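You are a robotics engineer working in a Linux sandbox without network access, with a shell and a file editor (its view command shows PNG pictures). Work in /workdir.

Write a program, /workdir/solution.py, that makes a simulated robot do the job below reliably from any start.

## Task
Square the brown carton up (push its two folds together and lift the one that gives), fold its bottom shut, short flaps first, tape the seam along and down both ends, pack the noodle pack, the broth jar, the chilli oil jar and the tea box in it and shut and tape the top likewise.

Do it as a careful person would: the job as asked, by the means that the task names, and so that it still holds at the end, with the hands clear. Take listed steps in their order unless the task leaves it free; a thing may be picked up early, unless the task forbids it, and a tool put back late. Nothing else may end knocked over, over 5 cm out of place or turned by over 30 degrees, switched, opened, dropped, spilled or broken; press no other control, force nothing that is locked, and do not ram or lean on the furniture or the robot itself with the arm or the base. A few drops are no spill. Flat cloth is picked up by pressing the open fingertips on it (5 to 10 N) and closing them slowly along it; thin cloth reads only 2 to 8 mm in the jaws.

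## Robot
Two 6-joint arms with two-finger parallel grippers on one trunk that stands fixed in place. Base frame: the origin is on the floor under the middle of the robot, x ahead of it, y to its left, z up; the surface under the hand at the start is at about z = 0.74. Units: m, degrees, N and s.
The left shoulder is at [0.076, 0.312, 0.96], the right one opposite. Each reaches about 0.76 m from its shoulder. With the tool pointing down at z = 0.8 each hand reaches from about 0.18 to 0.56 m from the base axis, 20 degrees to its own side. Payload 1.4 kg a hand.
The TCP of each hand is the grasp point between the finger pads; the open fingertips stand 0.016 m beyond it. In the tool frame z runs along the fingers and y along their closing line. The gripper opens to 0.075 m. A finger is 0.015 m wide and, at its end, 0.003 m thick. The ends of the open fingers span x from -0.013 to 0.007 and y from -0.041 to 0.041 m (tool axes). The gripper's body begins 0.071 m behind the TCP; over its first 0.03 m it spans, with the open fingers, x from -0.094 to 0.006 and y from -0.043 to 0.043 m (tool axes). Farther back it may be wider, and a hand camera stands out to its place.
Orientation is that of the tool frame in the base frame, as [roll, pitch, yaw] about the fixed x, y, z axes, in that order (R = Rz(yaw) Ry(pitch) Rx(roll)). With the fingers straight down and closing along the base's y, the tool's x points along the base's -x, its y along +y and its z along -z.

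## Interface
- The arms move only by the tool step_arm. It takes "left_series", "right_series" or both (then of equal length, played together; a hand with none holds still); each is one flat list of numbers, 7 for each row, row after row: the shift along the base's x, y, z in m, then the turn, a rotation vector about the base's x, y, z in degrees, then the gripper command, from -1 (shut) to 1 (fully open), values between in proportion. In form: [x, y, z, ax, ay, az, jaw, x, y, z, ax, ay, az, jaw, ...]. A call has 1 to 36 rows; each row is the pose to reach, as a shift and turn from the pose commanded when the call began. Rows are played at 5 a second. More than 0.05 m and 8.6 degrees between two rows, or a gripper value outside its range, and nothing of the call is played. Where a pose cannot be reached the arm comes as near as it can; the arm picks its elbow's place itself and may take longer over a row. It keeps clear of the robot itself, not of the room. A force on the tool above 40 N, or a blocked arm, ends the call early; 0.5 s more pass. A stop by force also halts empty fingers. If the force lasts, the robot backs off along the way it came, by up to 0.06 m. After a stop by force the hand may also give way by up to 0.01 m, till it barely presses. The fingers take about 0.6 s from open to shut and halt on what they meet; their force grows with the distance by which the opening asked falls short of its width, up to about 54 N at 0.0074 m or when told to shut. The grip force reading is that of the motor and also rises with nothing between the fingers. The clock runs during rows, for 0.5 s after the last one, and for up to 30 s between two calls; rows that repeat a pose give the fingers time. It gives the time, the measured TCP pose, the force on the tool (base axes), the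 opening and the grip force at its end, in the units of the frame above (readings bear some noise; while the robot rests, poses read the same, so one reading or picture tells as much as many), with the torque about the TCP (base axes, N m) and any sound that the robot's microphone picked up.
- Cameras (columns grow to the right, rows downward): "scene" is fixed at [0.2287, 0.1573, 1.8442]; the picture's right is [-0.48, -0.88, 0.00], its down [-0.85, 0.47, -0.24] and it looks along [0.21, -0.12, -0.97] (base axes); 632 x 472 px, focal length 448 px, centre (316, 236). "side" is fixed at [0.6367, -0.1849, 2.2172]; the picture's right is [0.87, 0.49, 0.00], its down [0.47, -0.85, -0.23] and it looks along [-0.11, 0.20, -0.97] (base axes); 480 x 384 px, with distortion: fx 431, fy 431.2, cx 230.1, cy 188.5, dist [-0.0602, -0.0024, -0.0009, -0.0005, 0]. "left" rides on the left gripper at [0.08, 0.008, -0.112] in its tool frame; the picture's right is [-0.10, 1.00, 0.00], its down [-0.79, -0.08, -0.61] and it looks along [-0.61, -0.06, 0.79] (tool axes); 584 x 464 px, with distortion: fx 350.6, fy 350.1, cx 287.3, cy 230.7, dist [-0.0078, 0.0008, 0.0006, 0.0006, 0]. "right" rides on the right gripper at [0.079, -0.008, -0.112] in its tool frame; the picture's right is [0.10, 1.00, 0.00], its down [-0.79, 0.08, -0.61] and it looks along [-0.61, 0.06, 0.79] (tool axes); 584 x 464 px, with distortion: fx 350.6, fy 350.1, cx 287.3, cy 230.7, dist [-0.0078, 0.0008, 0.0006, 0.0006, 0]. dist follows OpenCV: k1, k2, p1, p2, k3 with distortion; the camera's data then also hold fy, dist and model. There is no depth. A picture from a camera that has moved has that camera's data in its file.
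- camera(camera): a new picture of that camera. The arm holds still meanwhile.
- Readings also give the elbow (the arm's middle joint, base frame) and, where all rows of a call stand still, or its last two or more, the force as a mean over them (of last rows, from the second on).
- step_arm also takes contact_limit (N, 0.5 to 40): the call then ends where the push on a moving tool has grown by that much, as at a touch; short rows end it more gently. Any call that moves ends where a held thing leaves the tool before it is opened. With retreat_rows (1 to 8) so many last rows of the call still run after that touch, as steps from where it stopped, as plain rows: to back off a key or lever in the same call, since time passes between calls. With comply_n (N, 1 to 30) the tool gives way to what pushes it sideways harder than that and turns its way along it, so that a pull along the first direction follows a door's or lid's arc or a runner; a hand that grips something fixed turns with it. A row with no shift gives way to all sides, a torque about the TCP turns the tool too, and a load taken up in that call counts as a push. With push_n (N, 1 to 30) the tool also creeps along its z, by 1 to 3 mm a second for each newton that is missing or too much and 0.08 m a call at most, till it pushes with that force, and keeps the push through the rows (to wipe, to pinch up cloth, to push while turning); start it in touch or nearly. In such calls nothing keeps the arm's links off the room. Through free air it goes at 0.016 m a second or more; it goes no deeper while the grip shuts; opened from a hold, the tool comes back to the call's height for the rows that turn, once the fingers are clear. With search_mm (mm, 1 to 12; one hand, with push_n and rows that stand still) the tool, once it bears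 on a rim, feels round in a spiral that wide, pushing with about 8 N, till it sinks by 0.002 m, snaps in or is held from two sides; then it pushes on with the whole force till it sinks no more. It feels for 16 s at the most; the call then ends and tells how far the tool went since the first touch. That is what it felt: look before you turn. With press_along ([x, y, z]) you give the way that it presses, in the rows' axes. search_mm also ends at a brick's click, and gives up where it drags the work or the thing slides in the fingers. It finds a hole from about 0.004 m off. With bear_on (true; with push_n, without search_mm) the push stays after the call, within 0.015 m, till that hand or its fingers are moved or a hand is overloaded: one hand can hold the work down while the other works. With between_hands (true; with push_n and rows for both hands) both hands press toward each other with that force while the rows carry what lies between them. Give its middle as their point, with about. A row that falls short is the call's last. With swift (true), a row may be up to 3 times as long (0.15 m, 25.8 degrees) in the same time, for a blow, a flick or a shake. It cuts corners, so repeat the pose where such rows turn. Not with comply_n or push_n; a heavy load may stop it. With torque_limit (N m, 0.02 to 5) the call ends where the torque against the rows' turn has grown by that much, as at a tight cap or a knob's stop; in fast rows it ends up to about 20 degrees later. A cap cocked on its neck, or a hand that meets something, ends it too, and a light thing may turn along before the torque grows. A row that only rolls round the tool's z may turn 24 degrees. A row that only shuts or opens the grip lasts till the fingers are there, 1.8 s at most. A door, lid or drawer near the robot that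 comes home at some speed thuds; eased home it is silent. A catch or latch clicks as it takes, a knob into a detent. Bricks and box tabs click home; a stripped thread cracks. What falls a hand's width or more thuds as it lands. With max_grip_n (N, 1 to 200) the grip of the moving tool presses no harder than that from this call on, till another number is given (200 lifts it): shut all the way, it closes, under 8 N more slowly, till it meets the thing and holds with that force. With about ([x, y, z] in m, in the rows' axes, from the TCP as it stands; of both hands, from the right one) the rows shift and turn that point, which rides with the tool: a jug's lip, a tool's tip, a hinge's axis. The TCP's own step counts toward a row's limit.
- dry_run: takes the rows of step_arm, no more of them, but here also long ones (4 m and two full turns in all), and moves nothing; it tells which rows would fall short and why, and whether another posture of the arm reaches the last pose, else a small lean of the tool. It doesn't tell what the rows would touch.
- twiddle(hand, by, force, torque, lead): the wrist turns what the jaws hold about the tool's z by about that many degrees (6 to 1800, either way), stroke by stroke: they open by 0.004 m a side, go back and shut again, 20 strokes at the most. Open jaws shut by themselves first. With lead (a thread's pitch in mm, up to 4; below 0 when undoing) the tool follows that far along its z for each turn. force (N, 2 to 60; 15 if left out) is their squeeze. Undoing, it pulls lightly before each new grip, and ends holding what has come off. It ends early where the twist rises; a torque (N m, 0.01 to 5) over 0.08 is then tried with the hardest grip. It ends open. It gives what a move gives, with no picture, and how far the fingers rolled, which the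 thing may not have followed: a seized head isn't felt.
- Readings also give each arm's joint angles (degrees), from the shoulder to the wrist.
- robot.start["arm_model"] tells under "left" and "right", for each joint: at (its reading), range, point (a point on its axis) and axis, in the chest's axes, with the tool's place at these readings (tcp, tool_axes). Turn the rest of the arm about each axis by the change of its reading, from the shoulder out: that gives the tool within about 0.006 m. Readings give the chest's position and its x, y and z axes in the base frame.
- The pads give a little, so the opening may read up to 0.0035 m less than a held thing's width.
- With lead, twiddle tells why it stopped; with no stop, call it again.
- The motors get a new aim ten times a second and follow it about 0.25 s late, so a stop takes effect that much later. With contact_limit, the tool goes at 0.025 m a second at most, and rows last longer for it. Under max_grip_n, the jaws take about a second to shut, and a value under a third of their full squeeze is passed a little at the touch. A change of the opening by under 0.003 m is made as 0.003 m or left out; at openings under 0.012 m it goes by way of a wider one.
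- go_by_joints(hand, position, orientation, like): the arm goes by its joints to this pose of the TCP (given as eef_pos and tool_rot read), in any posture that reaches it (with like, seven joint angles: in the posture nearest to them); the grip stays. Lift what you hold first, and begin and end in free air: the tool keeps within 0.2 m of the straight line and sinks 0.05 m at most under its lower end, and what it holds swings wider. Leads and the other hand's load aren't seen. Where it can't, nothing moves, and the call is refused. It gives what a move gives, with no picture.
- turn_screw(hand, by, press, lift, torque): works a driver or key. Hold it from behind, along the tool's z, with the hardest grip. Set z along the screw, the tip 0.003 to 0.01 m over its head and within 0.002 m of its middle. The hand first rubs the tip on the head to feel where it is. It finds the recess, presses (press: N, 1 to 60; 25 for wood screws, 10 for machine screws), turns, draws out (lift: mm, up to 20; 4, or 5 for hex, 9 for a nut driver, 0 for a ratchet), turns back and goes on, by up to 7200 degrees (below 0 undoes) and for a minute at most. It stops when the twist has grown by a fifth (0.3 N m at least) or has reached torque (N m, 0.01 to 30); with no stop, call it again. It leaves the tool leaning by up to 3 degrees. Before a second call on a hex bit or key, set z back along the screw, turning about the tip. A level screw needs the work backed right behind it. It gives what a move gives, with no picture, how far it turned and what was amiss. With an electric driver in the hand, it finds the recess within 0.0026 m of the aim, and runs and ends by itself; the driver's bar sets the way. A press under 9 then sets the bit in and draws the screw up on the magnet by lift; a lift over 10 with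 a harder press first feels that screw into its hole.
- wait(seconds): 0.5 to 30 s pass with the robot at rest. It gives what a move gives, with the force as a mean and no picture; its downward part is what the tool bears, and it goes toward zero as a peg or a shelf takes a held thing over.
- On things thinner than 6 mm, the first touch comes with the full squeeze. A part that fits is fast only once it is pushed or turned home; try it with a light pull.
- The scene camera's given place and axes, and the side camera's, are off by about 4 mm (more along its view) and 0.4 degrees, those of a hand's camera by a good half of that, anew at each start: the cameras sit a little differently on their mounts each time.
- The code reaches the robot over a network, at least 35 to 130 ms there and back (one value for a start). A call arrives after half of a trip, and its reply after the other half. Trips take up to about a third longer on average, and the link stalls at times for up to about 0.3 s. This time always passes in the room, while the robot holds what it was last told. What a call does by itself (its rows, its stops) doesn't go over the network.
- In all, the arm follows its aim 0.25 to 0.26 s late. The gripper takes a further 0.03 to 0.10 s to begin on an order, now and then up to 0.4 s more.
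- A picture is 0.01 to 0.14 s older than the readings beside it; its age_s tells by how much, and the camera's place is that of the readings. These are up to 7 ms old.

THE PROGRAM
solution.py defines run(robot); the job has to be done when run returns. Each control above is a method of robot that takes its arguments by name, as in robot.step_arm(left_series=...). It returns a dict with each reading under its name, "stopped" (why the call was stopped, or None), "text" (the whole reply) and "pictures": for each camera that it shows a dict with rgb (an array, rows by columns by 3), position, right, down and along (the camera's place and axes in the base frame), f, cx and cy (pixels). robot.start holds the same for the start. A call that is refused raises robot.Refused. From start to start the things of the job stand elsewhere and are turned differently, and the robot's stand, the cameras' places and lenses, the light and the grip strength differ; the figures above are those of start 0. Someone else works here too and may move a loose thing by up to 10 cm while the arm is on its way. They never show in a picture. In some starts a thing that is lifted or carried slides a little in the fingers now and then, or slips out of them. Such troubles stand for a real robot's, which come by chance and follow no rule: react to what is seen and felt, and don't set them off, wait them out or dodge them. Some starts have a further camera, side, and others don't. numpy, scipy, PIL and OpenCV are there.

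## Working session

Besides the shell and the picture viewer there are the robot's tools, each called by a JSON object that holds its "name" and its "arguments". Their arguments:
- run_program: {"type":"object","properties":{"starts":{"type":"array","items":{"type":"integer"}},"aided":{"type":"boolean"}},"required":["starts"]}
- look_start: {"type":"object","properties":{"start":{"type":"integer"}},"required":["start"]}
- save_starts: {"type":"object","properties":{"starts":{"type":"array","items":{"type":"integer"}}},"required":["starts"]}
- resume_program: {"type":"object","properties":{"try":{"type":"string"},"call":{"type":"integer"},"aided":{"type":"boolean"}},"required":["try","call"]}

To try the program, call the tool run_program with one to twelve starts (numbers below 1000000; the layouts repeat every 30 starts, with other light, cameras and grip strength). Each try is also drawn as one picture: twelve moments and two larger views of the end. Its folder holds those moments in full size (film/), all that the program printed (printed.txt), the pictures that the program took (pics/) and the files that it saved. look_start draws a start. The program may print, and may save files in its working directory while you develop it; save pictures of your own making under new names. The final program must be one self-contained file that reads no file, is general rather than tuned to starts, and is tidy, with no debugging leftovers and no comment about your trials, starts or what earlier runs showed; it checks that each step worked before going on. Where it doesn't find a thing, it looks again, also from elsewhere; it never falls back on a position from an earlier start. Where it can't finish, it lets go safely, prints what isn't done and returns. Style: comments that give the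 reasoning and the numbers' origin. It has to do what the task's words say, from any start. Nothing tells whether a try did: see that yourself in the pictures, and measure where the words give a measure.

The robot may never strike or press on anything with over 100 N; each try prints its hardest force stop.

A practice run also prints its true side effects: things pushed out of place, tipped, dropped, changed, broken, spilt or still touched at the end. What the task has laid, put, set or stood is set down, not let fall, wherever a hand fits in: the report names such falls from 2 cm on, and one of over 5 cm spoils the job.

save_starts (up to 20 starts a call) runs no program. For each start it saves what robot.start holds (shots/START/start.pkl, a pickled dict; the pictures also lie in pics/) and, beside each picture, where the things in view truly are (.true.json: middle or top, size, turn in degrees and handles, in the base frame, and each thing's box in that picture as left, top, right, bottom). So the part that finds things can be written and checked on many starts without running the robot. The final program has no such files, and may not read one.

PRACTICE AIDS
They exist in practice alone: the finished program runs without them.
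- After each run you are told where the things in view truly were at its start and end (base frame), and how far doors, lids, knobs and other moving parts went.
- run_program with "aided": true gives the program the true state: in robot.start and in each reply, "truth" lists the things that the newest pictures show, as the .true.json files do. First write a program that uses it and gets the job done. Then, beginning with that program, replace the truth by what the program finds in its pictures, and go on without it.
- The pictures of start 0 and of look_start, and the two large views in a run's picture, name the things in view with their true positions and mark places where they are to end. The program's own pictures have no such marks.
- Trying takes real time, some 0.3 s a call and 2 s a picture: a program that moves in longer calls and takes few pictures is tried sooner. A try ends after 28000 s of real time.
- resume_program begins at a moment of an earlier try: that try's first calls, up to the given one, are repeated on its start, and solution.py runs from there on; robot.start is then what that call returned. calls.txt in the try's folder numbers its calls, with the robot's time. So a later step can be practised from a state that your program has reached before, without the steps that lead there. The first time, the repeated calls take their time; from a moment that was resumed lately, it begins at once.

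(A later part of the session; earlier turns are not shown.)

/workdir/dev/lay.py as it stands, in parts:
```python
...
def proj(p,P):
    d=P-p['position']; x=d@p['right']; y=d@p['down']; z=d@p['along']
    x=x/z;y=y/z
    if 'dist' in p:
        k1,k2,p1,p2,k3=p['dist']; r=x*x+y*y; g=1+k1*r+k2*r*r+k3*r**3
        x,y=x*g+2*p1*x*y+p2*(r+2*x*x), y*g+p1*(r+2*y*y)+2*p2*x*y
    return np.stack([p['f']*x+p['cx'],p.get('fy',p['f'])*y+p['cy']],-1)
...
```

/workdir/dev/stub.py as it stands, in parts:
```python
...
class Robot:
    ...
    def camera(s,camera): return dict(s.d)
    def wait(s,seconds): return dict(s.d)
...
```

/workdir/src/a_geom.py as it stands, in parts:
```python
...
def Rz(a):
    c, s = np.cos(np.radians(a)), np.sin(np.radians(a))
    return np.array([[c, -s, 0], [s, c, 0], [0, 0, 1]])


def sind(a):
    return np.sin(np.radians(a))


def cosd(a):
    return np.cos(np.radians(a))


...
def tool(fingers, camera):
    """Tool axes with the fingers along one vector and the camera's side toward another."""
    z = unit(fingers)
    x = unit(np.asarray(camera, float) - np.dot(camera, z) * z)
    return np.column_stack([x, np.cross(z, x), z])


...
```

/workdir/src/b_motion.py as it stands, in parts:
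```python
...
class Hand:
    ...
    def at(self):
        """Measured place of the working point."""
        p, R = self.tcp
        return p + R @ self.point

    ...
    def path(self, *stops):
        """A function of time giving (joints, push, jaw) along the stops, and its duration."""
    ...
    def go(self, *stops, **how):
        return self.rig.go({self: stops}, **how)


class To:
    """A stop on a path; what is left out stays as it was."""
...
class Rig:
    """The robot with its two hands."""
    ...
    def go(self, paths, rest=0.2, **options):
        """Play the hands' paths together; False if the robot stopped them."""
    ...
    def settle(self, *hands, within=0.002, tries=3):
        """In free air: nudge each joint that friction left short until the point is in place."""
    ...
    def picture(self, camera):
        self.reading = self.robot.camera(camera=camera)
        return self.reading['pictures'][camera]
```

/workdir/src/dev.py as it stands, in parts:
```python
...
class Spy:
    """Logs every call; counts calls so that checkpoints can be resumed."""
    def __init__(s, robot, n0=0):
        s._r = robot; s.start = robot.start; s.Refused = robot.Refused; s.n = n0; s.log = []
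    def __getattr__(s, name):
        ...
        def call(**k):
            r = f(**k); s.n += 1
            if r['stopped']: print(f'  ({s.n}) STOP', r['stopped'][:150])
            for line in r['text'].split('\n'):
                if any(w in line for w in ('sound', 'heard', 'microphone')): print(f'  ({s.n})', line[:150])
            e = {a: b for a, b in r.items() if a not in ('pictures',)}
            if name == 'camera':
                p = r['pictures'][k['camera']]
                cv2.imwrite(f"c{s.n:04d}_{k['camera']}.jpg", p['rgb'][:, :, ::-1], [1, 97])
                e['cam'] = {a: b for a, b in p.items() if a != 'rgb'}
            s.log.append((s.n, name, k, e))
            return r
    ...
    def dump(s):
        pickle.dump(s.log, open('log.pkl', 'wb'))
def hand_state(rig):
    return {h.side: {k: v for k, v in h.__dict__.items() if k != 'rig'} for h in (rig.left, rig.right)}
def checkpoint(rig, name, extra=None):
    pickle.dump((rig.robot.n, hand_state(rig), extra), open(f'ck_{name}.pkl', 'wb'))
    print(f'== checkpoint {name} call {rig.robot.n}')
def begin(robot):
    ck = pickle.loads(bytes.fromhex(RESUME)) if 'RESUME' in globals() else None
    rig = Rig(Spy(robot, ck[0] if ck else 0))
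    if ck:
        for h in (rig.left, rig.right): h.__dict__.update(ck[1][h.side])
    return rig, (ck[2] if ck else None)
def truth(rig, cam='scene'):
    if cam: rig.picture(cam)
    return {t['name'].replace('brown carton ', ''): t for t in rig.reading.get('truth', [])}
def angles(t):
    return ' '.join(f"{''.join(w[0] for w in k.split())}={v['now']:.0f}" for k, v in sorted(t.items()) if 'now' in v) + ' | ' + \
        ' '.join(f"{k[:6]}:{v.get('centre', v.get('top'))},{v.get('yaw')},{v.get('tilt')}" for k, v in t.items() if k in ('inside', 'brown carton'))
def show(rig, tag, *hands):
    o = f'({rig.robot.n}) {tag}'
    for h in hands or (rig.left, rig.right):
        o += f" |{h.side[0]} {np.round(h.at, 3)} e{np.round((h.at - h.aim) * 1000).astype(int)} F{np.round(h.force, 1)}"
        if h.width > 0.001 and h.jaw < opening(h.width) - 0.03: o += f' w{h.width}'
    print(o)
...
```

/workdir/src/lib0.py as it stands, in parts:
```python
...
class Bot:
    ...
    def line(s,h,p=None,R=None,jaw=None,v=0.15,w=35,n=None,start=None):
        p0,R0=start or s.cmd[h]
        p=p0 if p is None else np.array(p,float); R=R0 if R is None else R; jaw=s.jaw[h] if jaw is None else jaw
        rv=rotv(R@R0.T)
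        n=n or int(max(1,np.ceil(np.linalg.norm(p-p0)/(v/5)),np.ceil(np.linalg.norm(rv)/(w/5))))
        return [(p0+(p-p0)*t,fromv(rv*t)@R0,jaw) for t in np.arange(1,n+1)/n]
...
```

{"name": "resume_program", "arguments": {"try": "runs/009_start0", "call": 9, "aided": true}}

```text
start 0: the program ran to its end; ended at 18 s after 1 calls; force stops 0; side effects: kit carton is still touched; kit carton right is still touched; picture: runs/010_start0/film.png
truly, at the start (base frame, m): brown carton middle [0.494, 0.032, 0.742], turned -79.0 degrees; noodle pack middle [0.526, 0.315, 0.761], turned 98.0 degrees; brown carton inside top [0.455, 0.024, 0.813], turned -79.0 degrees; broth jar middle [0.611, -0.252, 0.773], turned -84.0 degrees; chilli oil jar middle [0.682, -0.185, 0.769], turned -12.0 degrees; tea box middle [0.739, 0.296, 0.77], turned -172.0 degrees; red tape gun middle [0.588, -0.437, 0.769], turned -8.0 degrees; brown carton right bottom flap middle [0.453, -0.16, 0.744], turned to -0.0 degrees (shut 90.0, open 0.0); brown carton back bottom flap middle [0.441, -0.121, 0.751], turned to 0.0 degrees (shut 90.0, open 0.0)
truly, at the end (base frame, m): brown carton middle [0.429, 0.053, 0.742], turned -84.0 degrees; noodle pack middle [0.526, 0.315, 0.761], turned 98.0 degrees; brown carton inside top [0.39, 0.049, 0.814], turned -84.0 degrees; broth jar middle [0.611, -0.252, 0.773], turned -84.0 degrees; chilli oil jar middle [0.682, -0.185, 0.769], turned -12.0 degrees; tea box middle [0.739, 0.296, 0.77], turned -172.0 degrees; brown carton right wall middle [0.447, -0.126, 0.744], turned to 2.0 degrees (shut 90.0, open 0.0); brown carton left wall middle [0.425, 0.093, 0.748], turned to 2.0 degrees (shut 90.0, open 0.0);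 brown carton left bottom flap middle [0.348, 0.085, 0.748], turned to 0.0 degrees (shut 90.0, open 0.0); brown carton right bottom flap middle [0.37, -0.134, 0.744], turned to -0.0 degrees (shut 90.0, open 0.0); brown carton left top flap middle [0.502, 0.1, 0.748], turned to -0.0 degrees (shut 90.0, open 0.0); brown carton back wall middle [0.443, -0.086, 0.751], turned to 178.0 degrees (shut 90.0, open 0.0); brown carton back bottom flap middle [0.362, -0.094, 0.75], turned to 0.0 degrees (shut 90.0, open 0.0); brown carton front bottom flap middle [0.348, 0.045, 0.742], turned to 0.1 degrees (shut 90.0, open 0.0); brown carton back top flap middle [0.524, -0.078, 0.751], turned to 0.0 degrees (shut 90.0, open 0.0); brown carton front top flap middle [0.51, 0.061, 0.742], turned to 0.0 degrees (shut 90.0, open 0.0)
truly, parts that move: brown carton right bottom flap turns from 90 (shut) to 0 (open) degrees: -0 at the start, -0 to -0 on the way, -0 at the end; brown carton back bottom flap turns from 90 (shut) to 0 (open) degrees: 0 at the start, 0 to 0 on the way, 0 at the end; brown carton left wall turns from 90 (shut) to 0 (open) degrees: 2 at the start, 2 to 2 on the way, 2 at the end; brown carton back wall turns from 90 (shut) to 0 (open) degrees: 178 at the start, 178 to 178 on the way, 178 at the end; brown carton left bottom flap turns from 90 (shut) to 0 (open) degrees: 0 at the start, 0 to 0 on the way, 0 at the end; brown carton left top flap turns from 90 (shut) to 0 (open) degrees: 0 at the start, 0 to 0 on the way, -0 at the end; brown carton front bottom flap turns from 90 (shut) to 0 (open) degrees: 0 at the start, 0 to 0.1 on the way, 0.1 at the end; brown carton back top flap turns from 90 (shut) to 0 (open) degrees: 0 at the start, 0 to 0 on the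 way, 0 at the end
  File "solution.py", line 412, in main
    rig.go({h:[To(h.at,push=0*Z),To(h.at+s*.015*Y),To((h.at+s*.015*Y)*[1,1,0]+.78*Z)] for h,s in ((L,1),(R,-1))})
                  ^^^^
  File "solution.py", line 184, in at
    p, R = self.tcp
           ^^^^^^^^
  File "solution.py", line 178, in tcp
    R = Rotation.from_euler('xyz', r[self.side + '_tool_rot'], degrees=True).as_matrix()
                                   ~^^^^^^^^^^^^^^^^^^^^^^^^^
KeyError: 'left_tool_rot'
```

```bash
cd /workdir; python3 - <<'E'
s=open('src/b_motion.py').read()
s=s.replace("""        self.reading = self.robot.camera(camera=camera)
        return self.reading['pictures'][camera]
""","""        return self.robot.camera(camera=camera)['pictures'][camera]
""")
open('src/b_motion.py','w').write(s)
s=open('src/dev.py').read()
s=s.replace("s.n = n0; s.log = []","s.n = n0; s.log = []; s.truth = robot.start.get('truth', []); s.clock = 0")
s=s.replace("r = f(**k); s.n += 1\n","r = f(**k); s.n += 1; s.truth = r.get('truth', []); s.clock = r.get('clock', s.clock)\n")
s=s.replace("for t in rig.reading.get('truth', [])}","for t in rig.robot.truth}")
s=s.replace("pickle.dump((rig.robot.n, hand_state(rig), extra), open","pickle.dump((rig.robot.n, hand_state(rig), extra, {k: v for k, v in rig.reading.items() if k not in ('pictures', 'truth', 'text')}), open")
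s=s.replace("    rig = Rig(Spy(robot, ck[0] if ck else 0))\n","    spy = Spy(robot, ck[0] if ck else 0)\n    if ck and len(ck) > 3: spy.start = {**ck[3], **spy.start}\n    rig = Rig(spy)\n")
s=s.replace("call {rig.robot.n}')","call {rig.robot.n} t={rig.robot.clock:.0f}')")
open('src/dev.py','w').write(s)
E
./mk x2.py 009 push
```

```text
resume 009_start0 9
```

{"name": "resume_program", "arguments": {"try": "runs/009_start0", "call": 9, "aided": true}}

```text
start 0: the program ran to its end; ended at 95 s after 43 calls; force stops 0; side effects: kit carton is still touched; kit carton left is still touched; kit carton right is still touched; kit carton back is still touched; picture: runs/011_start0/film.png
truly, at the start (base frame, m): brown carton middle [0.494, 0.032, 0.742], turned -79.0 degrees; noodle pack middle [0.526, 0.315, 0.761], turned 98.0 degrees; brown carton inside top [0.455, 0.024, 0.813], turned -79.0 degrees; broth jar middle [0.611, -0.252, 0.773], turned -84.0 degrees; chilli oil jar middle [0.682, -0.185, 0.769], turned -12.0 degrees; tea box middle [0.739, 0.296, 0.77], turned -172.0 degrees; red tape gun middle [0.588, -0.437, 0.769], turned -8.0 degrees; brown carton right bottom flap middle [0.453, -0.16, 0.744], turned to -0.0 degrees (shut 90.0, open 0.0); brown carton back bottom flap middle [0.441, -0.121, 0.751], turned to 0.0 degrees (shut 90.0, open 0.0)
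truly, at the end (base frame, m): brown carton middle [0.421, 0.043, 0.777], turned -83.0 degrees; noodle pack middle [0.526, 0.315, 0.761], turned 98.0 degrees; brown carton inside top [0.385, 0.057, 0.849], turned -83.0 degrees; broth jar middle [0.611, -0.252, 0.773], turned -84.0 degrees; chilli oil jar middle [0.682, -0.185, 0.769], turned -12.0 degrees; tea box middle [0.739, 0.296, 0.77], turned -172.0 degrees; brown carton right wall middle [0.442, -0.13, 0.823], turned to 2.1 degrees (shut 90.0, open 0.0); brown carton right bottom flap middle [0.365, -0.138, 0.829], turned to -0.1 degrees (shut 90.0, open 0.0); brown carton back wall middle [0.438, -0.09, 0.819], turned to 177.9 degrees (shut 90.0, open 0.0); brown carton left wall middle [0.417, 0.083, 0.773], turned to 2.1 degrees (shut 90.0, open 0.0); brown carton back bottom flap middle [0.357, -0.098, 0.826], turned to 0.1 degrees (shut 90.0, open 0.0); brown carton left bottom flap middle [0.34, 0.075, 0.779], turned to 0.0 degrees (shut 90.0, open 0.0); brown carton right top flap middle [0.519, -0.122, 0.817], turned to -0.1 degrees (shut 90.0, open 0.0); brown carton left top flap middle [0.494, 0.091, 0.767], turned to 0.0 degrees (shut 90.0, open 0.0); brown carton back top flap middle [0.518, -0.082, 0.813], turned to 0.1 degrees (shut 90.0, open 0.0); brown carton front bottom flap middle [0.34, 0.035, 0.783], turned to 0.0 degrees (shut 90.0, open 0.0)
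truly, parts that move: brown carton right bottom flap turns from 90 (shut) to 0 (open) degrees: -0 at the start, -0.1 to -0 on the way, -0.1 at the end; brown carton back bottom flap turns from 90 (shut) to 0 (open) degrees: 0 at the start, 0 to 0.1 on the way, 0.1 at the end; brown carton right wall turns from 90 (shut) to 0 (open) degrees: 2 at the start, 2 to 2.1 on the way, 2.1 at the end; brown carton left wall turns from 90 (shut) to 0 (open) degrees: 2 at the start, 2 to 2.1 on the way, 2.1 at the end; brown carton left bottom flap turns from 90 (shut) to 0 (open) degrees: 0 at the start, 0 to 0 on the way, 0 at the end; brown carton left top flap turns from 90 (shut) to 0 (open) degrees: -0 at the start, -0 to -0 on the way, 0 at the end; brown carton back wall turns from 90 (shut) to 0 (open) degrees: 178 at the start, 177.9 to 178 on the way, 177.9 at the end; brown carton front bottom flap turns from 90 (shut) to 0 (open) degrees: 0.1 at the start, 0 to 0.1 on the way, 0 at the end
(16) down |l [0.407 0.183 0.744] e[-8  1  6] F[ 3.1 -2.9 -8.5] |r [ 0.454 -0.218  0.738] e[-3 -3  0] F[ 0.1  0.9 -2.2]
(20) side37 [2.0, 2.0, 2.0, 2.0] |l [0.412 0.155 0.75 ] e[-5 -8  6] F[  5.2 -23.8  -5.2] |r [ 0.448 -0.186  0.752] e[-7 10  0] F[-1.4 21.4  0.1]
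(24) down |l [0.409 0.183 0.744] e[-6 -1  6] F[ 3.4 -2.2 -8.7] |r [ 0.445 -0.214  0.738] e[-5  1  0] F[ 2.4  1.1 -3.5]
(28) side37 [2.0, 2.0, 2.0, 2.0] |l [0.412 0.156 0.756] e[-6 -8  1] F[  3.1 -22.5   0.2] |r [ 0.443 -0.185  0.742] e[-6  9  4] F[-0.8 22.6 -1. ]
(33) down |l [0.396 0.188 0.742] e[-11   4   4] F[  5.8  -1.5 -12.1] |r [ 0.442 -0.217  0.742] e[-7 -4  4] F[ 2.7  0.8 -7.3]
(37) flat15 [2.0, 2.0, 2.0, 2.0] |l [0.403 0.168 0.745] e[-6  4  2] F[  4.6 -24.4  -5.1] |r [ 0.447 -0.176  0.754] e[ 0 18  2] F[-2.7 19.3  0.5]
(40) down |l [0.402 0.197 0.742] e[-7  2  4] F[ 2.5 -0.4 -7. ] |r [ 0.445 -0.204  0.74 ] e[-6 -2  2] F[ 1.6  0.3 -4.4]
(44) side10 [2.0, 2.0, 2.0, 2.0] |l [0.408 0.167 0.745] e[-3 -8  3] F[  3.4 -22.1  -2.9] |r [ 0.447 -0.169  0.748] e[-2 13 -1] F[-3.5 19.5  2.1]
(48) down |l [0.404 0.196 0.745] e[-5 -2  7] F[ 1.5 -1.6 -4.7] |r [ 0.45  -0.201  0.737] e[-1 -1 -1] F[ 0.9  0.8 -2.5]
(52) side55 [2.0, 2.1, 2.1, 2.1] |l [0.396 0.146 0.758] e[-16 -32  14] F[ 2.1 -9.7 -1.2] |r [ 0.413 -0.128  0.79 ] e[-36  51  39] F[ 2.  10.6 -1.8]
== checkpoint give call 52 t=95
```

```bash
cd /workdir; cat > src/x2.py <<'E'
def wall(rig):
    t=truth(rig,None)
    for k,v in t.items():
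        if 'wall' in k: return round(180-v['now'],1) if 'back' in k else v['now']
def frame(rig):
    i=truth(rig,None)['inside']; u=Rz(i['yaw'])@X; v=np.cross(Z,u); return np.array(i['top'])*[1,1,0]+0.039*v,u,v
def main(rig, extra):
    L,R=rig.left,rig.right
    truth(rig)
    for name,tilt,cam,dl,dr,lift in (('side50',50,0,0,.004,.012),('side50',50,0,0,.007,.012),('side50',50,0,0,0,.012),('side28',28,0,0,.003,.012),('flat0',0,1,0,0,.012),('flat20',20,1,0,.002,.012)):
        rig.go({h:[To(h.at,push=0*Z),To(h.at+s*.015*Y),To((h.at+s*.015*Y)*[1,1,0]+.79*Z)] for h,s in ((L,1),(R,-1))})
        c,u,v=frame(rig); f1=c-0.11*u; f2=c+0.25*u
        RL=tool(sind(tilt)*u+0.1*v-cosd(tilt)*Z,u if cam else -v); RR=tool(-sind(tilt)*u+0.1*v-cosd(tilt)*Z,-u if cam else -v)
        rig.go({L:[To(f1-.025*u+.77*Z,RL)],R:[To(f2+.025*u+.77*Z,RR)]}); rig.settle(L,R)
        rig.go({L:[To(f1-.025*u+.738*Z,push=-2*Z,speed=.04)],R:[To(f2+.025*u+.738*Z,push=-2*Z,speed=.04)]})
        zl,zr=L.at[2]+dl,R.at[2]+dr
        rig.go({L:[To(f1-.02*u+zl*Z,push=0*Z)],R:[To(f2+.02*u+zr*Z,push=0*Z)]}); rig.settle(L,R,within=.001)
        rig.go({L:[To(f1+zl*Z,push=4*u-Z,speed=.03)],R:[To(f2+zr*Z,push=-4*u,speed=.03)]},rest=.6)
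        o=[np.round([L.at[2]-zl+dl,R.at[2]-zr+dr],4)]
        pl,pr=L.at,R.at
        if cam==0 and dr==.004: rig.picture('left'); rig.picture('right'); truth(rig)
        for F in (12,22,31):
            rig.go({L:[To(pl,push=F*u-Z,speed=.03)],R:[To(pr+lift*Z,push=-F*u,speed=.03)]},rest=2); o.append(wall(rig))
            if o[-1]>5: break
        show(rig,f'{name} {o}')
        if o[-1]>5: break
    checkpoint(rig,'give',(c,u,v,zl,zr))
E
./mk x2.py 009 push
```

```text
resume 009_start0 9
```

{"name": "resume_program", "arguments": {"try": "runs/009_start0", "call": 9, "aided": true}}

```text
start 0: the program ran to its end; ended at 59 s after 29 calls; force stops 0; side effects: kit carton is still touched; kit carton right is still touched; kit carton back is still touched; picture: runs/012_start0/film.png
truly, at the start (base frame, m): brown carton middle [0.494, 0.032, 0.742], turned -79.0 degrees; noodle pack middle [0.526, 0.315, 0.761], turned 98.0 degrees; brown carton inside top [0.455, 0.024, 0.813], turned -79.0 degrees; broth jar middle [0.611, -0.252, 0.773], turned -84.0 degrees; chilli oil jar middle [0.682, -0.185, 0.769], turned -12.0 degrees; tea box middle [0.739, 0.296, 0.77], turned -172.0 degrees; red tape gun middle [0.588, -0.437, 0.769], turned -8.0 degrees; brown carton right bottom flap middle [0.453, -0.16, 0.744], turned to -0.0 degrees (shut 90.0, open 0.0); brown carton back bottom flap middle [0.441, -0.121, 0.751], turned to 0.0 degrees (shut 90.0, open 0.0)
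truly, at the end (base frame, m): brown carton middle [0.427, 0.058, 0.742], turned -86.0 degrees; noodle pack middle [0.526, 0.315, 0.761], turned 98.0 degrees; brown carton inside top [0.388, 0.055, 0.813], turned -86.0 degrees; broth jar middle [0.611, -0.252, 0.773], turned -84.0 degrees; chilli oil jar middle [0.682, -0.185, 0.769], turned -12.0 degrees; tea box middle [0.739, 0.296, 0.77], turned -172.0 degrees; brown carton left wall middle [0.424, 0.099, 0.756], turned to 8.3 degrees (shut 90.0, open 0.0); brown carton right wall middle [0.441, -0.121, 0.752], turned to 8.3 degrees (shut 90.0, open 0.0); brown carton left bottom flap middle [0.347, 0.093, 0.756], turned to 0.0 degrees (shut 90.0, open 0.0); brown carton right bottom flap middle [0.364, -0.127, 0.752], turned to -0.1 degrees (shut 90.0, open 0.0); brown carton left top flap middle [0.501, 0.105, 0.756], turned to 0.0 degrees (shut 90.0, open 0.0); brown carton back wall middle [0.438, -0.08, 0.766], turned to 171.7 degrees (shut 90.0, open 0.0); brown carton front bottom flap middle [0.346, 0.052, 0.742], turned to 0.0 degrees (shut 90.0, open 0.0); brown carton back bottom flap middle [0.357, -0.087, 0.766], turned to 0.1 degrees (shut 90.0, open 0.0); brown carton front top flap middle [0.509, 0.064, 0.742], turned to 0.0 degrees (shut 90.0, open 0.0); brown carton back top flap middle [0.519, -0.074, 0.766], turned to 0.1 degrees (shut 90.0, open 0.0)
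truly, parts that move: brown carton right bottom flap turns from 90 (shut) to 0 (open) degrees: -0 at the start, -0.1 to -0 on the way, -0.1 at the end; brown carton back bottom flap turns from 90 (shut) to 0 (open) degrees: 0 at the start, 0 to 0.1 on the way, 0.1 at the end; brown carton right wall turns from 90 (shut) to 0 (open) degrees: 2 at the start, 2 to 8.3 on the way, 8.3 at the end; brown carton left wall turns from 90 (shut) to 0 (open) degrees: 2 at the start, 2 to 8.3 on the way, 8.3 at the end; brown carton left bottom flap turns from 90 (shut) to 0 (open) degrees: 0 at the start, 0 to 0 on the way, 0 at the end; brown carton left top flap turns from 90 (shut) to 0 (open) degrees: -0 at the start, -0 to -0 on the way, 0 at the end; brown carton back wall turns from 90 (shut) to 0 (open) degrees: 178 at the start, 171.7 to 178 on the way, 171.7 at the end; brown carton front bottom flap turns from 90 (shut) to 0 (open) degrees: 0.1 at the start, 0 to 0.1 on the way, 0 at the end
(26) side50 [array([0.0019, 0.0036]), 2.0, 2.0, 2.0] |l [0.412 0.16  0.748] e[-5 -5  2] F[  4.5 -29.6  -3. ] |r [ 0.445 -0.179  0.757] e[-4 11  5] F[ 0.2 29.9 -2.2]
(38) side50 [array([0.0015, 0.0078]), 8.3] |l [0.414 0.164 0.746] e[-4 -4  1] F[  2.6 -11.   -2.8] |r [ 0.442 -0.185  0.761] e[0 3 4] F[-0.7 11.5 -1. ]
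== checkpoint give call 38 t=59
```

```bash
cd /workdir
cat > src/x3.py <<'E'
def main(rig, extra):
    L,R=rig.left,rig.right
    c,u,v,zl,zr=extra
    truth(rig)
    pl=L.at
    for a in (20,40,60,80,95):
        rig.go({R:[To(c+(0.11+0.14*cosd(a))*u+(zr+.135*sind(a))*Z,push=-(6 if a<30 else 3)*u,speed=.05)],L:[To(pl,push=(6 if a<30 else 3)*u-2*Z)]}); show(rig,f'a{a}')
        print(angles(truth(rig,None)))
    checkpoint(rig,'up',(c,u,v,zl,zr))
    rig.picture('right'); rig.picture('left'); truth(rig)
    rig.go({h:[To(h.at,push=0*Z),To(h.at+.01*Z+s*.07*u,speed=.03)] for h,s in ((L,-1),(R,1))}); show(rig,'rel')
    print(angles(truth(rig))); rig.robot.wait(seconds=20); print(angles(truth(rig,None)))
    checkpoint(rig,'rel',(c,u,v,zl,zr))
E
./mk x3.py 012 give
```

```text
resume 012_start0 38
```

{"name": "resume_program", "arguments": {"try": "runs/012_start0", "call": 38, "aided": true}}

```text
start 0: the program ran to its end; ended at 93 s after 12 calls; force stops 0; side effects: none; picture: runs/013_start0/film.png
truly, at the start (base frame, m): brown carton middle [0.494, 0.032, 0.742], turned -79.0 degrees; noodle pack middle [0.526, 0.315, 0.761], turned 98.0 degrees; brown carton inside top [0.455, 0.024, 0.813], turned -79.0 degrees; broth jar middle [0.611, -0.252, 0.773], turned -84.0 degrees; chilli oil jar middle [0.682, -0.185, 0.769], turned -12.0 degrees; tea box middle [0.739, 0.296, 0.77], turned -172.0 degrees; red tape gun middle [0.588, -0.437, 0.769], turned -8.0 degrees; brown carton right bottom flap middle [0.453, -0.16, 0.744], turned to -0.0 degrees (shut 90.0, open 0.0); brown carton back bottom flap middle [0.441, -0.121, 0.751], turned to 0.0 degrees (shut 90.0, open 0.0)
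truly, at the end (base frame, m): brown carton middle [0.439, 0.087, 0.742], turned -89.0 degrees; noodle pack middle [0.526, 0.315, 0.761], turned 98.0 degrees; brown carton inside top [0.399, 0.086, 0.813], turned -89.0 degrees; broth jar middle [0.611, -0.252, 0.773], turned -84.0 degrees; chilli oil jar middle [0.682, -0.185, 0.769], turned -12.0 degrees; tea box middle [0.739, 0.296, 0.77], turned -172.0 degrees; brown carton left wall middle [0.438, 0.144, 0.79], turned to 39.5 degrees (shut 90.0, open 0.0); brown carton left bottom flap middle [0.36, 0.143, 0.79], turned to 0.0 degrees (shut 90.0, open 0.0); brown carton back wall middle [0.441, -0.021, 0.835], turned to 140.5 degrees (shut 90.0, open 0.0); brown carton right wall middle [0.442, -0.078, 0.787], turned to 39.5 degrees (shut 90.0, open 0.0); brown carton back bottom flap middle [0.36, -0.022, 0.835], turned to 0.1 degrees (shut 90.0, open 0.0); brown carton right bottom flap middle [0.365, -0.079, 0.787], turned to -0.1 degrees (shut 90.0, open 0.0); brown carton left top flap middle [0.515, 0.146, 0.79], turned to 0.0 degrees (shut 90.0, open 0.0); brown carton back top flap middle [0.522, -0.019, 0.835], turned to 0.1 degrees (shut 90.0, open 0.0); brown carton right top flap middle [0.519, -0.077, 0.787], turned to -0.1 degrees (shut 90.0, open 0.0); brown carton front bottom flap middle [0.358, 0.086, 0.742], turned to 0.0 degrees (shut 90.0, open 0.0)
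truly, parts that move: brown carton right bottom flap turns from 90 (shut) to 0 (open) degrees: -0 at the start, -0.1 to -0 on the way, -0.1 at the end; brown carton back bottom flap turns from 90 (shut) to 0 (open) degrees: 0 at the start, 0 to 0.1 on the way, 0.1 at the end; brown carton right wall turns from 90 (shut) to 0 (open) degrees: 2 at the start, 2 to 96 on the way, 39.5 at the end; brown carton left wall turns from 90 (shut) to 0 (open) degrees: 2 at the start, 2 to 96 on the way, 39.5 at the end; brown carton left bottom flap turns from 90 (shut) to 0 (open) degrees: 0 at the start, 0 to 0 on the way, 0 at the end; brown carton left top flap turns from 90 (shut) to 0 (open) degrees: -0 at the start, -0 to -0 on the way, 0 at the end; brown carton back wall turns from 90 (shut) to 0 (open) degrees: 178 at the start, 84 to 178 on the way, 140.5 at the end; brown carton front bottom flap turns from 90 (shut) to 0 (open) degrees: 0.1 at the start, 0 to 0.1 on the way, 0 at the end
(40) a20 |l [0.412 0.164 0.746] e[-2  0 -1] F[ 1.1 -6.  -2.3] |r [ 0.449 -0.183  0.795] e[ 5 -1  5] F[-1.8  6.5 -0.7]
bbf=0 btf=0 bw=170 fbf=0 ftf=0 lbf=0 ltf=0 lw=10 rbf=-0 rw=10 | brown :[0.43, 0.057, 0.751],-84.0,5 inside:[0.39, 0.059, 0.822],-84.0,None
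(41) a40 |l [0.414 0.167 0.745] e[ 1  3 -1] F[ 1.1 -3.5 -3.9] |r [ 0.449 -0.174  0.829] e[  7 -16  -2] F[ 0.2  9.2 -1.5]
bbf=0 btf=0 bw=170 fbf=0 ftf=0 lbf=0 ltf=0 lw=10 rbf=-0 rw=10 | brown :[0.43, 0.061, 0.761],-84.0,10 inside:[0.389, 0.069, 0.832],-84.0,None
(42) a60 |l [0.415 0.168 0.745] e[ 1  3 -1] F[ 1.4 -3.8 -4.4] |r [ 0.44  -0.123  0.861] e[ 0 -2  0] F[ 0.5  3.6 -1.3]
bbf=0 btf=0 bw=123 fbf=0 ftf=0 lbf=0 ltf=0 lw=57 rbf=-0 rw=57 | brown :[0.432, 0.059, 0.742],-87.0,0 inside:[0.392, 0.057, 0.814],-87.0,None
(43) a80 |l [0.415 0.168 0.745] e[ 1  3 -1] F[ 1.4 -3.8 -4.4] |r [ 0.434 -0.072  0.882] e[-2  3  5] F[ 1.2  2.9 -1.8]
bbf=0 btf=0 bw=100 fbf=0 ftf=0 lbf=0 ltf=0 lw=80 rbf=-0 rw=80 | brown :[0.437, 0.058, 0.743],-90.0,0 inside:[0.398, 0.057, 0.815],-90.0,None
(44) a95 |l [0.415 0.168 0.745] e[ 1  3 -1] F[ 1.4 -3.8 -4.4] |r [ 0.428 -0.033  0.886] e[-6  6  7] F[ 2.9  3.5 -2.6]
bbf=0 btf=0 bw=84 fbf=0 ftf=0 lbf=0 ltf=0 lw=96 rbf=-0 rw=96 | brown :[0.44, 0.058, 0.744],-88.0,1 inside:[0.402, 0.057, 0.816],-88.0,None
== checkpoint up call 44 t=68
(48) rel |l [0.41  0.238 0.756] e[0 1 0] F[-0.1  0.  -0.6] |r [ 0.432 -0.102  0.894] e[ 0  1 -2] F[-0.5 -0.9  0.9]
bbf=0 btf=0 bw=140 fbf=0 lbf=0 ltf=0 lw=40 rbf=-0 rtf=-0 rw=40 | brown :[0.439, 0.087, 0.742],-89.0,0 inside:[0.399, 0.086, 0.813],-89.0,None
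bbf=0 btf=0 bw=140 fbf=0 lbf=0 ltf=0 lw=40 rbf=-0 rtf=-0 rw=40 | brown :[0.439, 0.087, 0.742],-89.0,0 inside:[0.399, 0.086, 0.813],-89.0,None
== checkpoint rel call 50 t=92
```

```bash
cd /workdir; cat >> src/dev.py <<'E'
def wall(rig):
    t=truth(rig,None)
    for k,v in t.items():
        if 'wall' in k: return round(180-v['now'],1) if 'back' in k else v['now']
def frame(rig):
    i=truth(rig,None)['inside']; u=Rz(i['yaw'])@X; v=np.cross(Z,u); return np.array(i['top'])*[1,1,0]+0.039*v,u,v
E
cat > src/x4.py <<'E'
def main(rig, extra):
    L,R=rig.left,rig.right
    c,u,v,zl,zr=extra
    truth(rig)
    arc=lambda a,r=.135:c+(0.11+r*cosd(a))*u+(zr+r*sind(a))*Z
    def back(a0):
        R.go(*[To(arc(a),push=0*Z,speed=.06) for a in np.arange(a0-10,35,-10)],rest=1); print('  back ->',wall(rig))
    def forth(a1):
        R.go(*[To(arc(a),push=-1*u,speed=.06) for a in np.arange(45,a1+1,10)],rest=.4); show(rig,f'forth {a1} {wall(rig)}',R)
    back(95); forth(95); rig.robot.wait(seconds=30); back(95)
    forth(115); back(115)
    forth(125); back(125)
    forth(135); back(135)
    print(angles(truth(rig)))
    checkpoint(rig,'rel',(c,u,v,zl,zr))
E
./mk x4.py 013 up
```

```text
resume 013_start0 44
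```

{"name": "resume_program", "arguments": {"try": "runs/013_start0", "call": 44, "aided": true}}

```text
start 0: the program ran to its end; ended at 137 s after 12 calls; force stops 0; side effects: none; picture: runs/014_start0/film.png
truly, at the start (base frame, m): brown carton middle [0.494, 0.032, 0.742], turned -79.0 degrees; noodle pack middle [0.526, 0.315, 0.761], turned 98.0 degrees; brown carton inside top [0.455, 0.024, 0.813], turned -79.0 degrees; broth jar middle [0.611, -0.252, 0.773], turned -84.0 degrees; chilli oil jar middle [0.682, -0.185, 0.769], turned -12.0 degrees; tea box middle [0.739, 0.296, 0.77], turned -172.0 degrees; red tape gun middle [0.588, -0.437, 0.769], turned -8.0 degrees; brown carton right bottom flap middle [0.453, -0.16, 0.744], turned to -0.0 degrees (shut 90.0, open 0.0); brown carton back bottom flap middle [0.441, -0.121, 0.751], turned to 0.0 degrees (shut 90.0, open 0.0)
truly, at the end (base frame, m): brown carton middle [0.467, 0.038, 0.742], turned -90.0 degrees; noodle pack middle [0.526, 0.315, 0.761], turned 98.0 degrees; brown carton inside top [0.428, 0.038, 0.813], turned -90.0 degrees; broth jar middle [0.611, -0.252, 0.773], turned -84.0 degrees; chilli oil jar middle [0.682, -0.185, 0.769], turned -12.0 degrees; tea box middle [0.739, 0.296, 0.77], turned -172.0 degrees; brown carton left bottom flap middle [0.39, 0.142, 0.813], turned to 1.3 degrees (shut 90.0, open 0.0); brown carton left wall middle [0.467, 0.143, 0.813], turned to 83.8 degrees (shut 90.0, open 0.0); brown carton right wall middle [0.468, -0.081, 0.813], turned to 83.8 degrees (shut 90.0, open 0.0); brown carton right bottom flap middle [0.39, -0.081, 0.813], turned to -0.1 degrees (shut 90.0, open 0.0); brown carton right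 top flap middle [0.545, -0.081, 0.813], turned to -0.1 degrees (shut 90.0, open 0.0); brown carton front bottom flap middle [0.386, 0.038, 0.742], turned to 0.6 degrees (shut 90.0, open 0.0); brown carton left top flap middle [0.544, 0.143, 0.813], turned to 0.0 degrees (shut 90.0, open 0.0); brown carton back wall middle [0.467, 0.023, 0.885], turned to 96.2 degrees (shut 90.0, open 0.0); brown carton front top flap middle [0.549, 0.038, 0.742], turned to 0.1 degrees (shut 90.0, open 0.0); brown carton back bottom flap middle [0.386, 0.023, 0.885], turned to -0.8 degrees (shut 90.0, open 0.0)
truly, parts that move: brown carton right bottom flap turns from 90 (shut) to 0 (open) degrees: -0 at the start, -0.1 to -0 on the way, -0.1 at the end; brown carton back bottom flap turns from 90 (shut) to 0 (open) degrees: 0 at the start, -0.8 to 0.1 on the way, -0.8 at the end; brown carton left wall turns from 90 (shut) to 0 (open) degrees: 8.3 at the start, 8.3 to 135 on the way, 83.8 at the end; brown carton right wall turns from 90 (shut) to 0 (open) degrees: 8.3 at the start, 8.3 to 135 on the way, 83.8 at the end; brown carton left bottom flap turns from 90 (shut) to 0 (open) degrees: 0 at the start, 0 to 3.5 on the way, 1.3 at the end; brown carton left top flap turns from 90 (shut) to 0 (open) degrees: 0 at the start, 0 to 0 on the way, 0 at the end; brown carton back wall turns from 90 (shut) to 0 (open) degrees: 171.7 at the start, 45 to 171.7 on the way, 96.2 at the end; brown carton front bottom flap turns from 90 (shut) to 0 (open) degrees: 0 at the start, 0 to 0.6 on the way, 0.6 at the end
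  back -> 45.3
(47) forth 95 96.6 |r [ 0.432 -0.035  0.883] e[-1  4  5] F[ 1.   0.6 -1. ]
  back -> 48.1
(50) forth 115 116.7 |r [0.43  0.006 0.872] e[0 1 6] F[-0.6  0.9 -1.2]
  back -> 49.4
(52) forth 125 135.0 |r [0.428 0.018 0.853] e[-2 -8 -1] F[ 0.2  4.1 -1.1]
  back -> 51.1
(54) forth 135 135.0 |r [0.43  0.027 0.853] e[  2 -17  14] F[ 2.9 12.1 -8. ]
  back -> 83.8
bbf=-1 bw=96 fbf=1 ftf=0 lbf=1 ltf=0 lw=84 rbf=-0 rtf=-0 rw=84 | brown :[0.467, 0.038, 0.742],-90.0,0 inside:[0.428, 0.038, 0.813],-90.0,None
== checkpoint rel call 56 t=137
```

```bash
cd /workdir
cat > dev/gunview.py <<'E'
import sys,json,pickle,numpy as np,cv2
sys.path.insert(0,'dev'); from lay import *
def load(f):
    p=json.load(open(f+'.json')); p={k:np.array(v) if isinstance(v,list) else v for k,v in p.items()}; p['rgb']=cv2.imread(f+'.png')[:,:,::-1]; return p
def gv(p,g,z,res=0.0005):
    a=np.radians(g['yaw']); u=np.array([np.cos(a),np.sin(a),0]); v=np.array([-np.sin(a),np.cos(a),0])
    B,A=np.meshgrid(np.arange(0.09,-0.09,-res),np.arange(-0.18,0.18,res),indexing='ij')
    P=np.array(g['centre'])*[1,1,0]+A[...,None]*u+B[...,None]*v+[0,0,z]
    uv=proj(p,P).astype(np.float32)
    im=cv2.remap(p['rgb'][:,:,::-1].copy(),uv[...,0],uv[...,1],cv2.INTER_CUBIC)
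    im=(255*(im/255.)**0.7).astype(np.uint8)
    for x in np.arange(-0.15,0.16,0.05): cv2.line(im,(int((x+.18)/res),0),(int((x+.18)/res),8),(0,255,0),1)
    f=lambda x,y:(int((x+.18)/res),int((.09-y)/res))
    cv2.rectangle(im,f(-.1535,.0625),f(.1535,-.0625),(255,0,255),1)
    h=np.array(g['handles'][0])-g['centre']; cv2.circle(im,f(h@u,h@v),3,(0,255,0),1)
    return im
if __name__=='__main__':
    ims=[]
    for s,c,z in ((0,'scene',.798),(17,'scene',.798),(25,'scene',.798),(1,'scene',.743),(16,'scene',.743),(23,'scene',.743)):
        d=pickle.load(open(f'shots/{s}/start.pkl','rb')); ims.append(gv(d['pictures'][c],truth(s)['red tape gun'],z))
    cv2.imwrite('dev/img/m.png',np.hstack([np.vstack(ims[:3]),np.vstack(ims[3:])]))
    H=[]
    for s in range(30):
        g=truth(s).get('red tape gun')
        if g: a=np.radians(g['yaw']); h=np.array(g['handles'][0])-g['centre']; H.append([h[0]*np.cos(a)+h[1]*np.sin(a),-h[0]*np.sin(a)+h[1]*np.cos(a)])
    print(np.mean(H,0),np.std(H,0))
E
python3 dev/gunview.py
```

```text
[-0.09344051 -0.01738502] [0.00036444 0.00062374]
```

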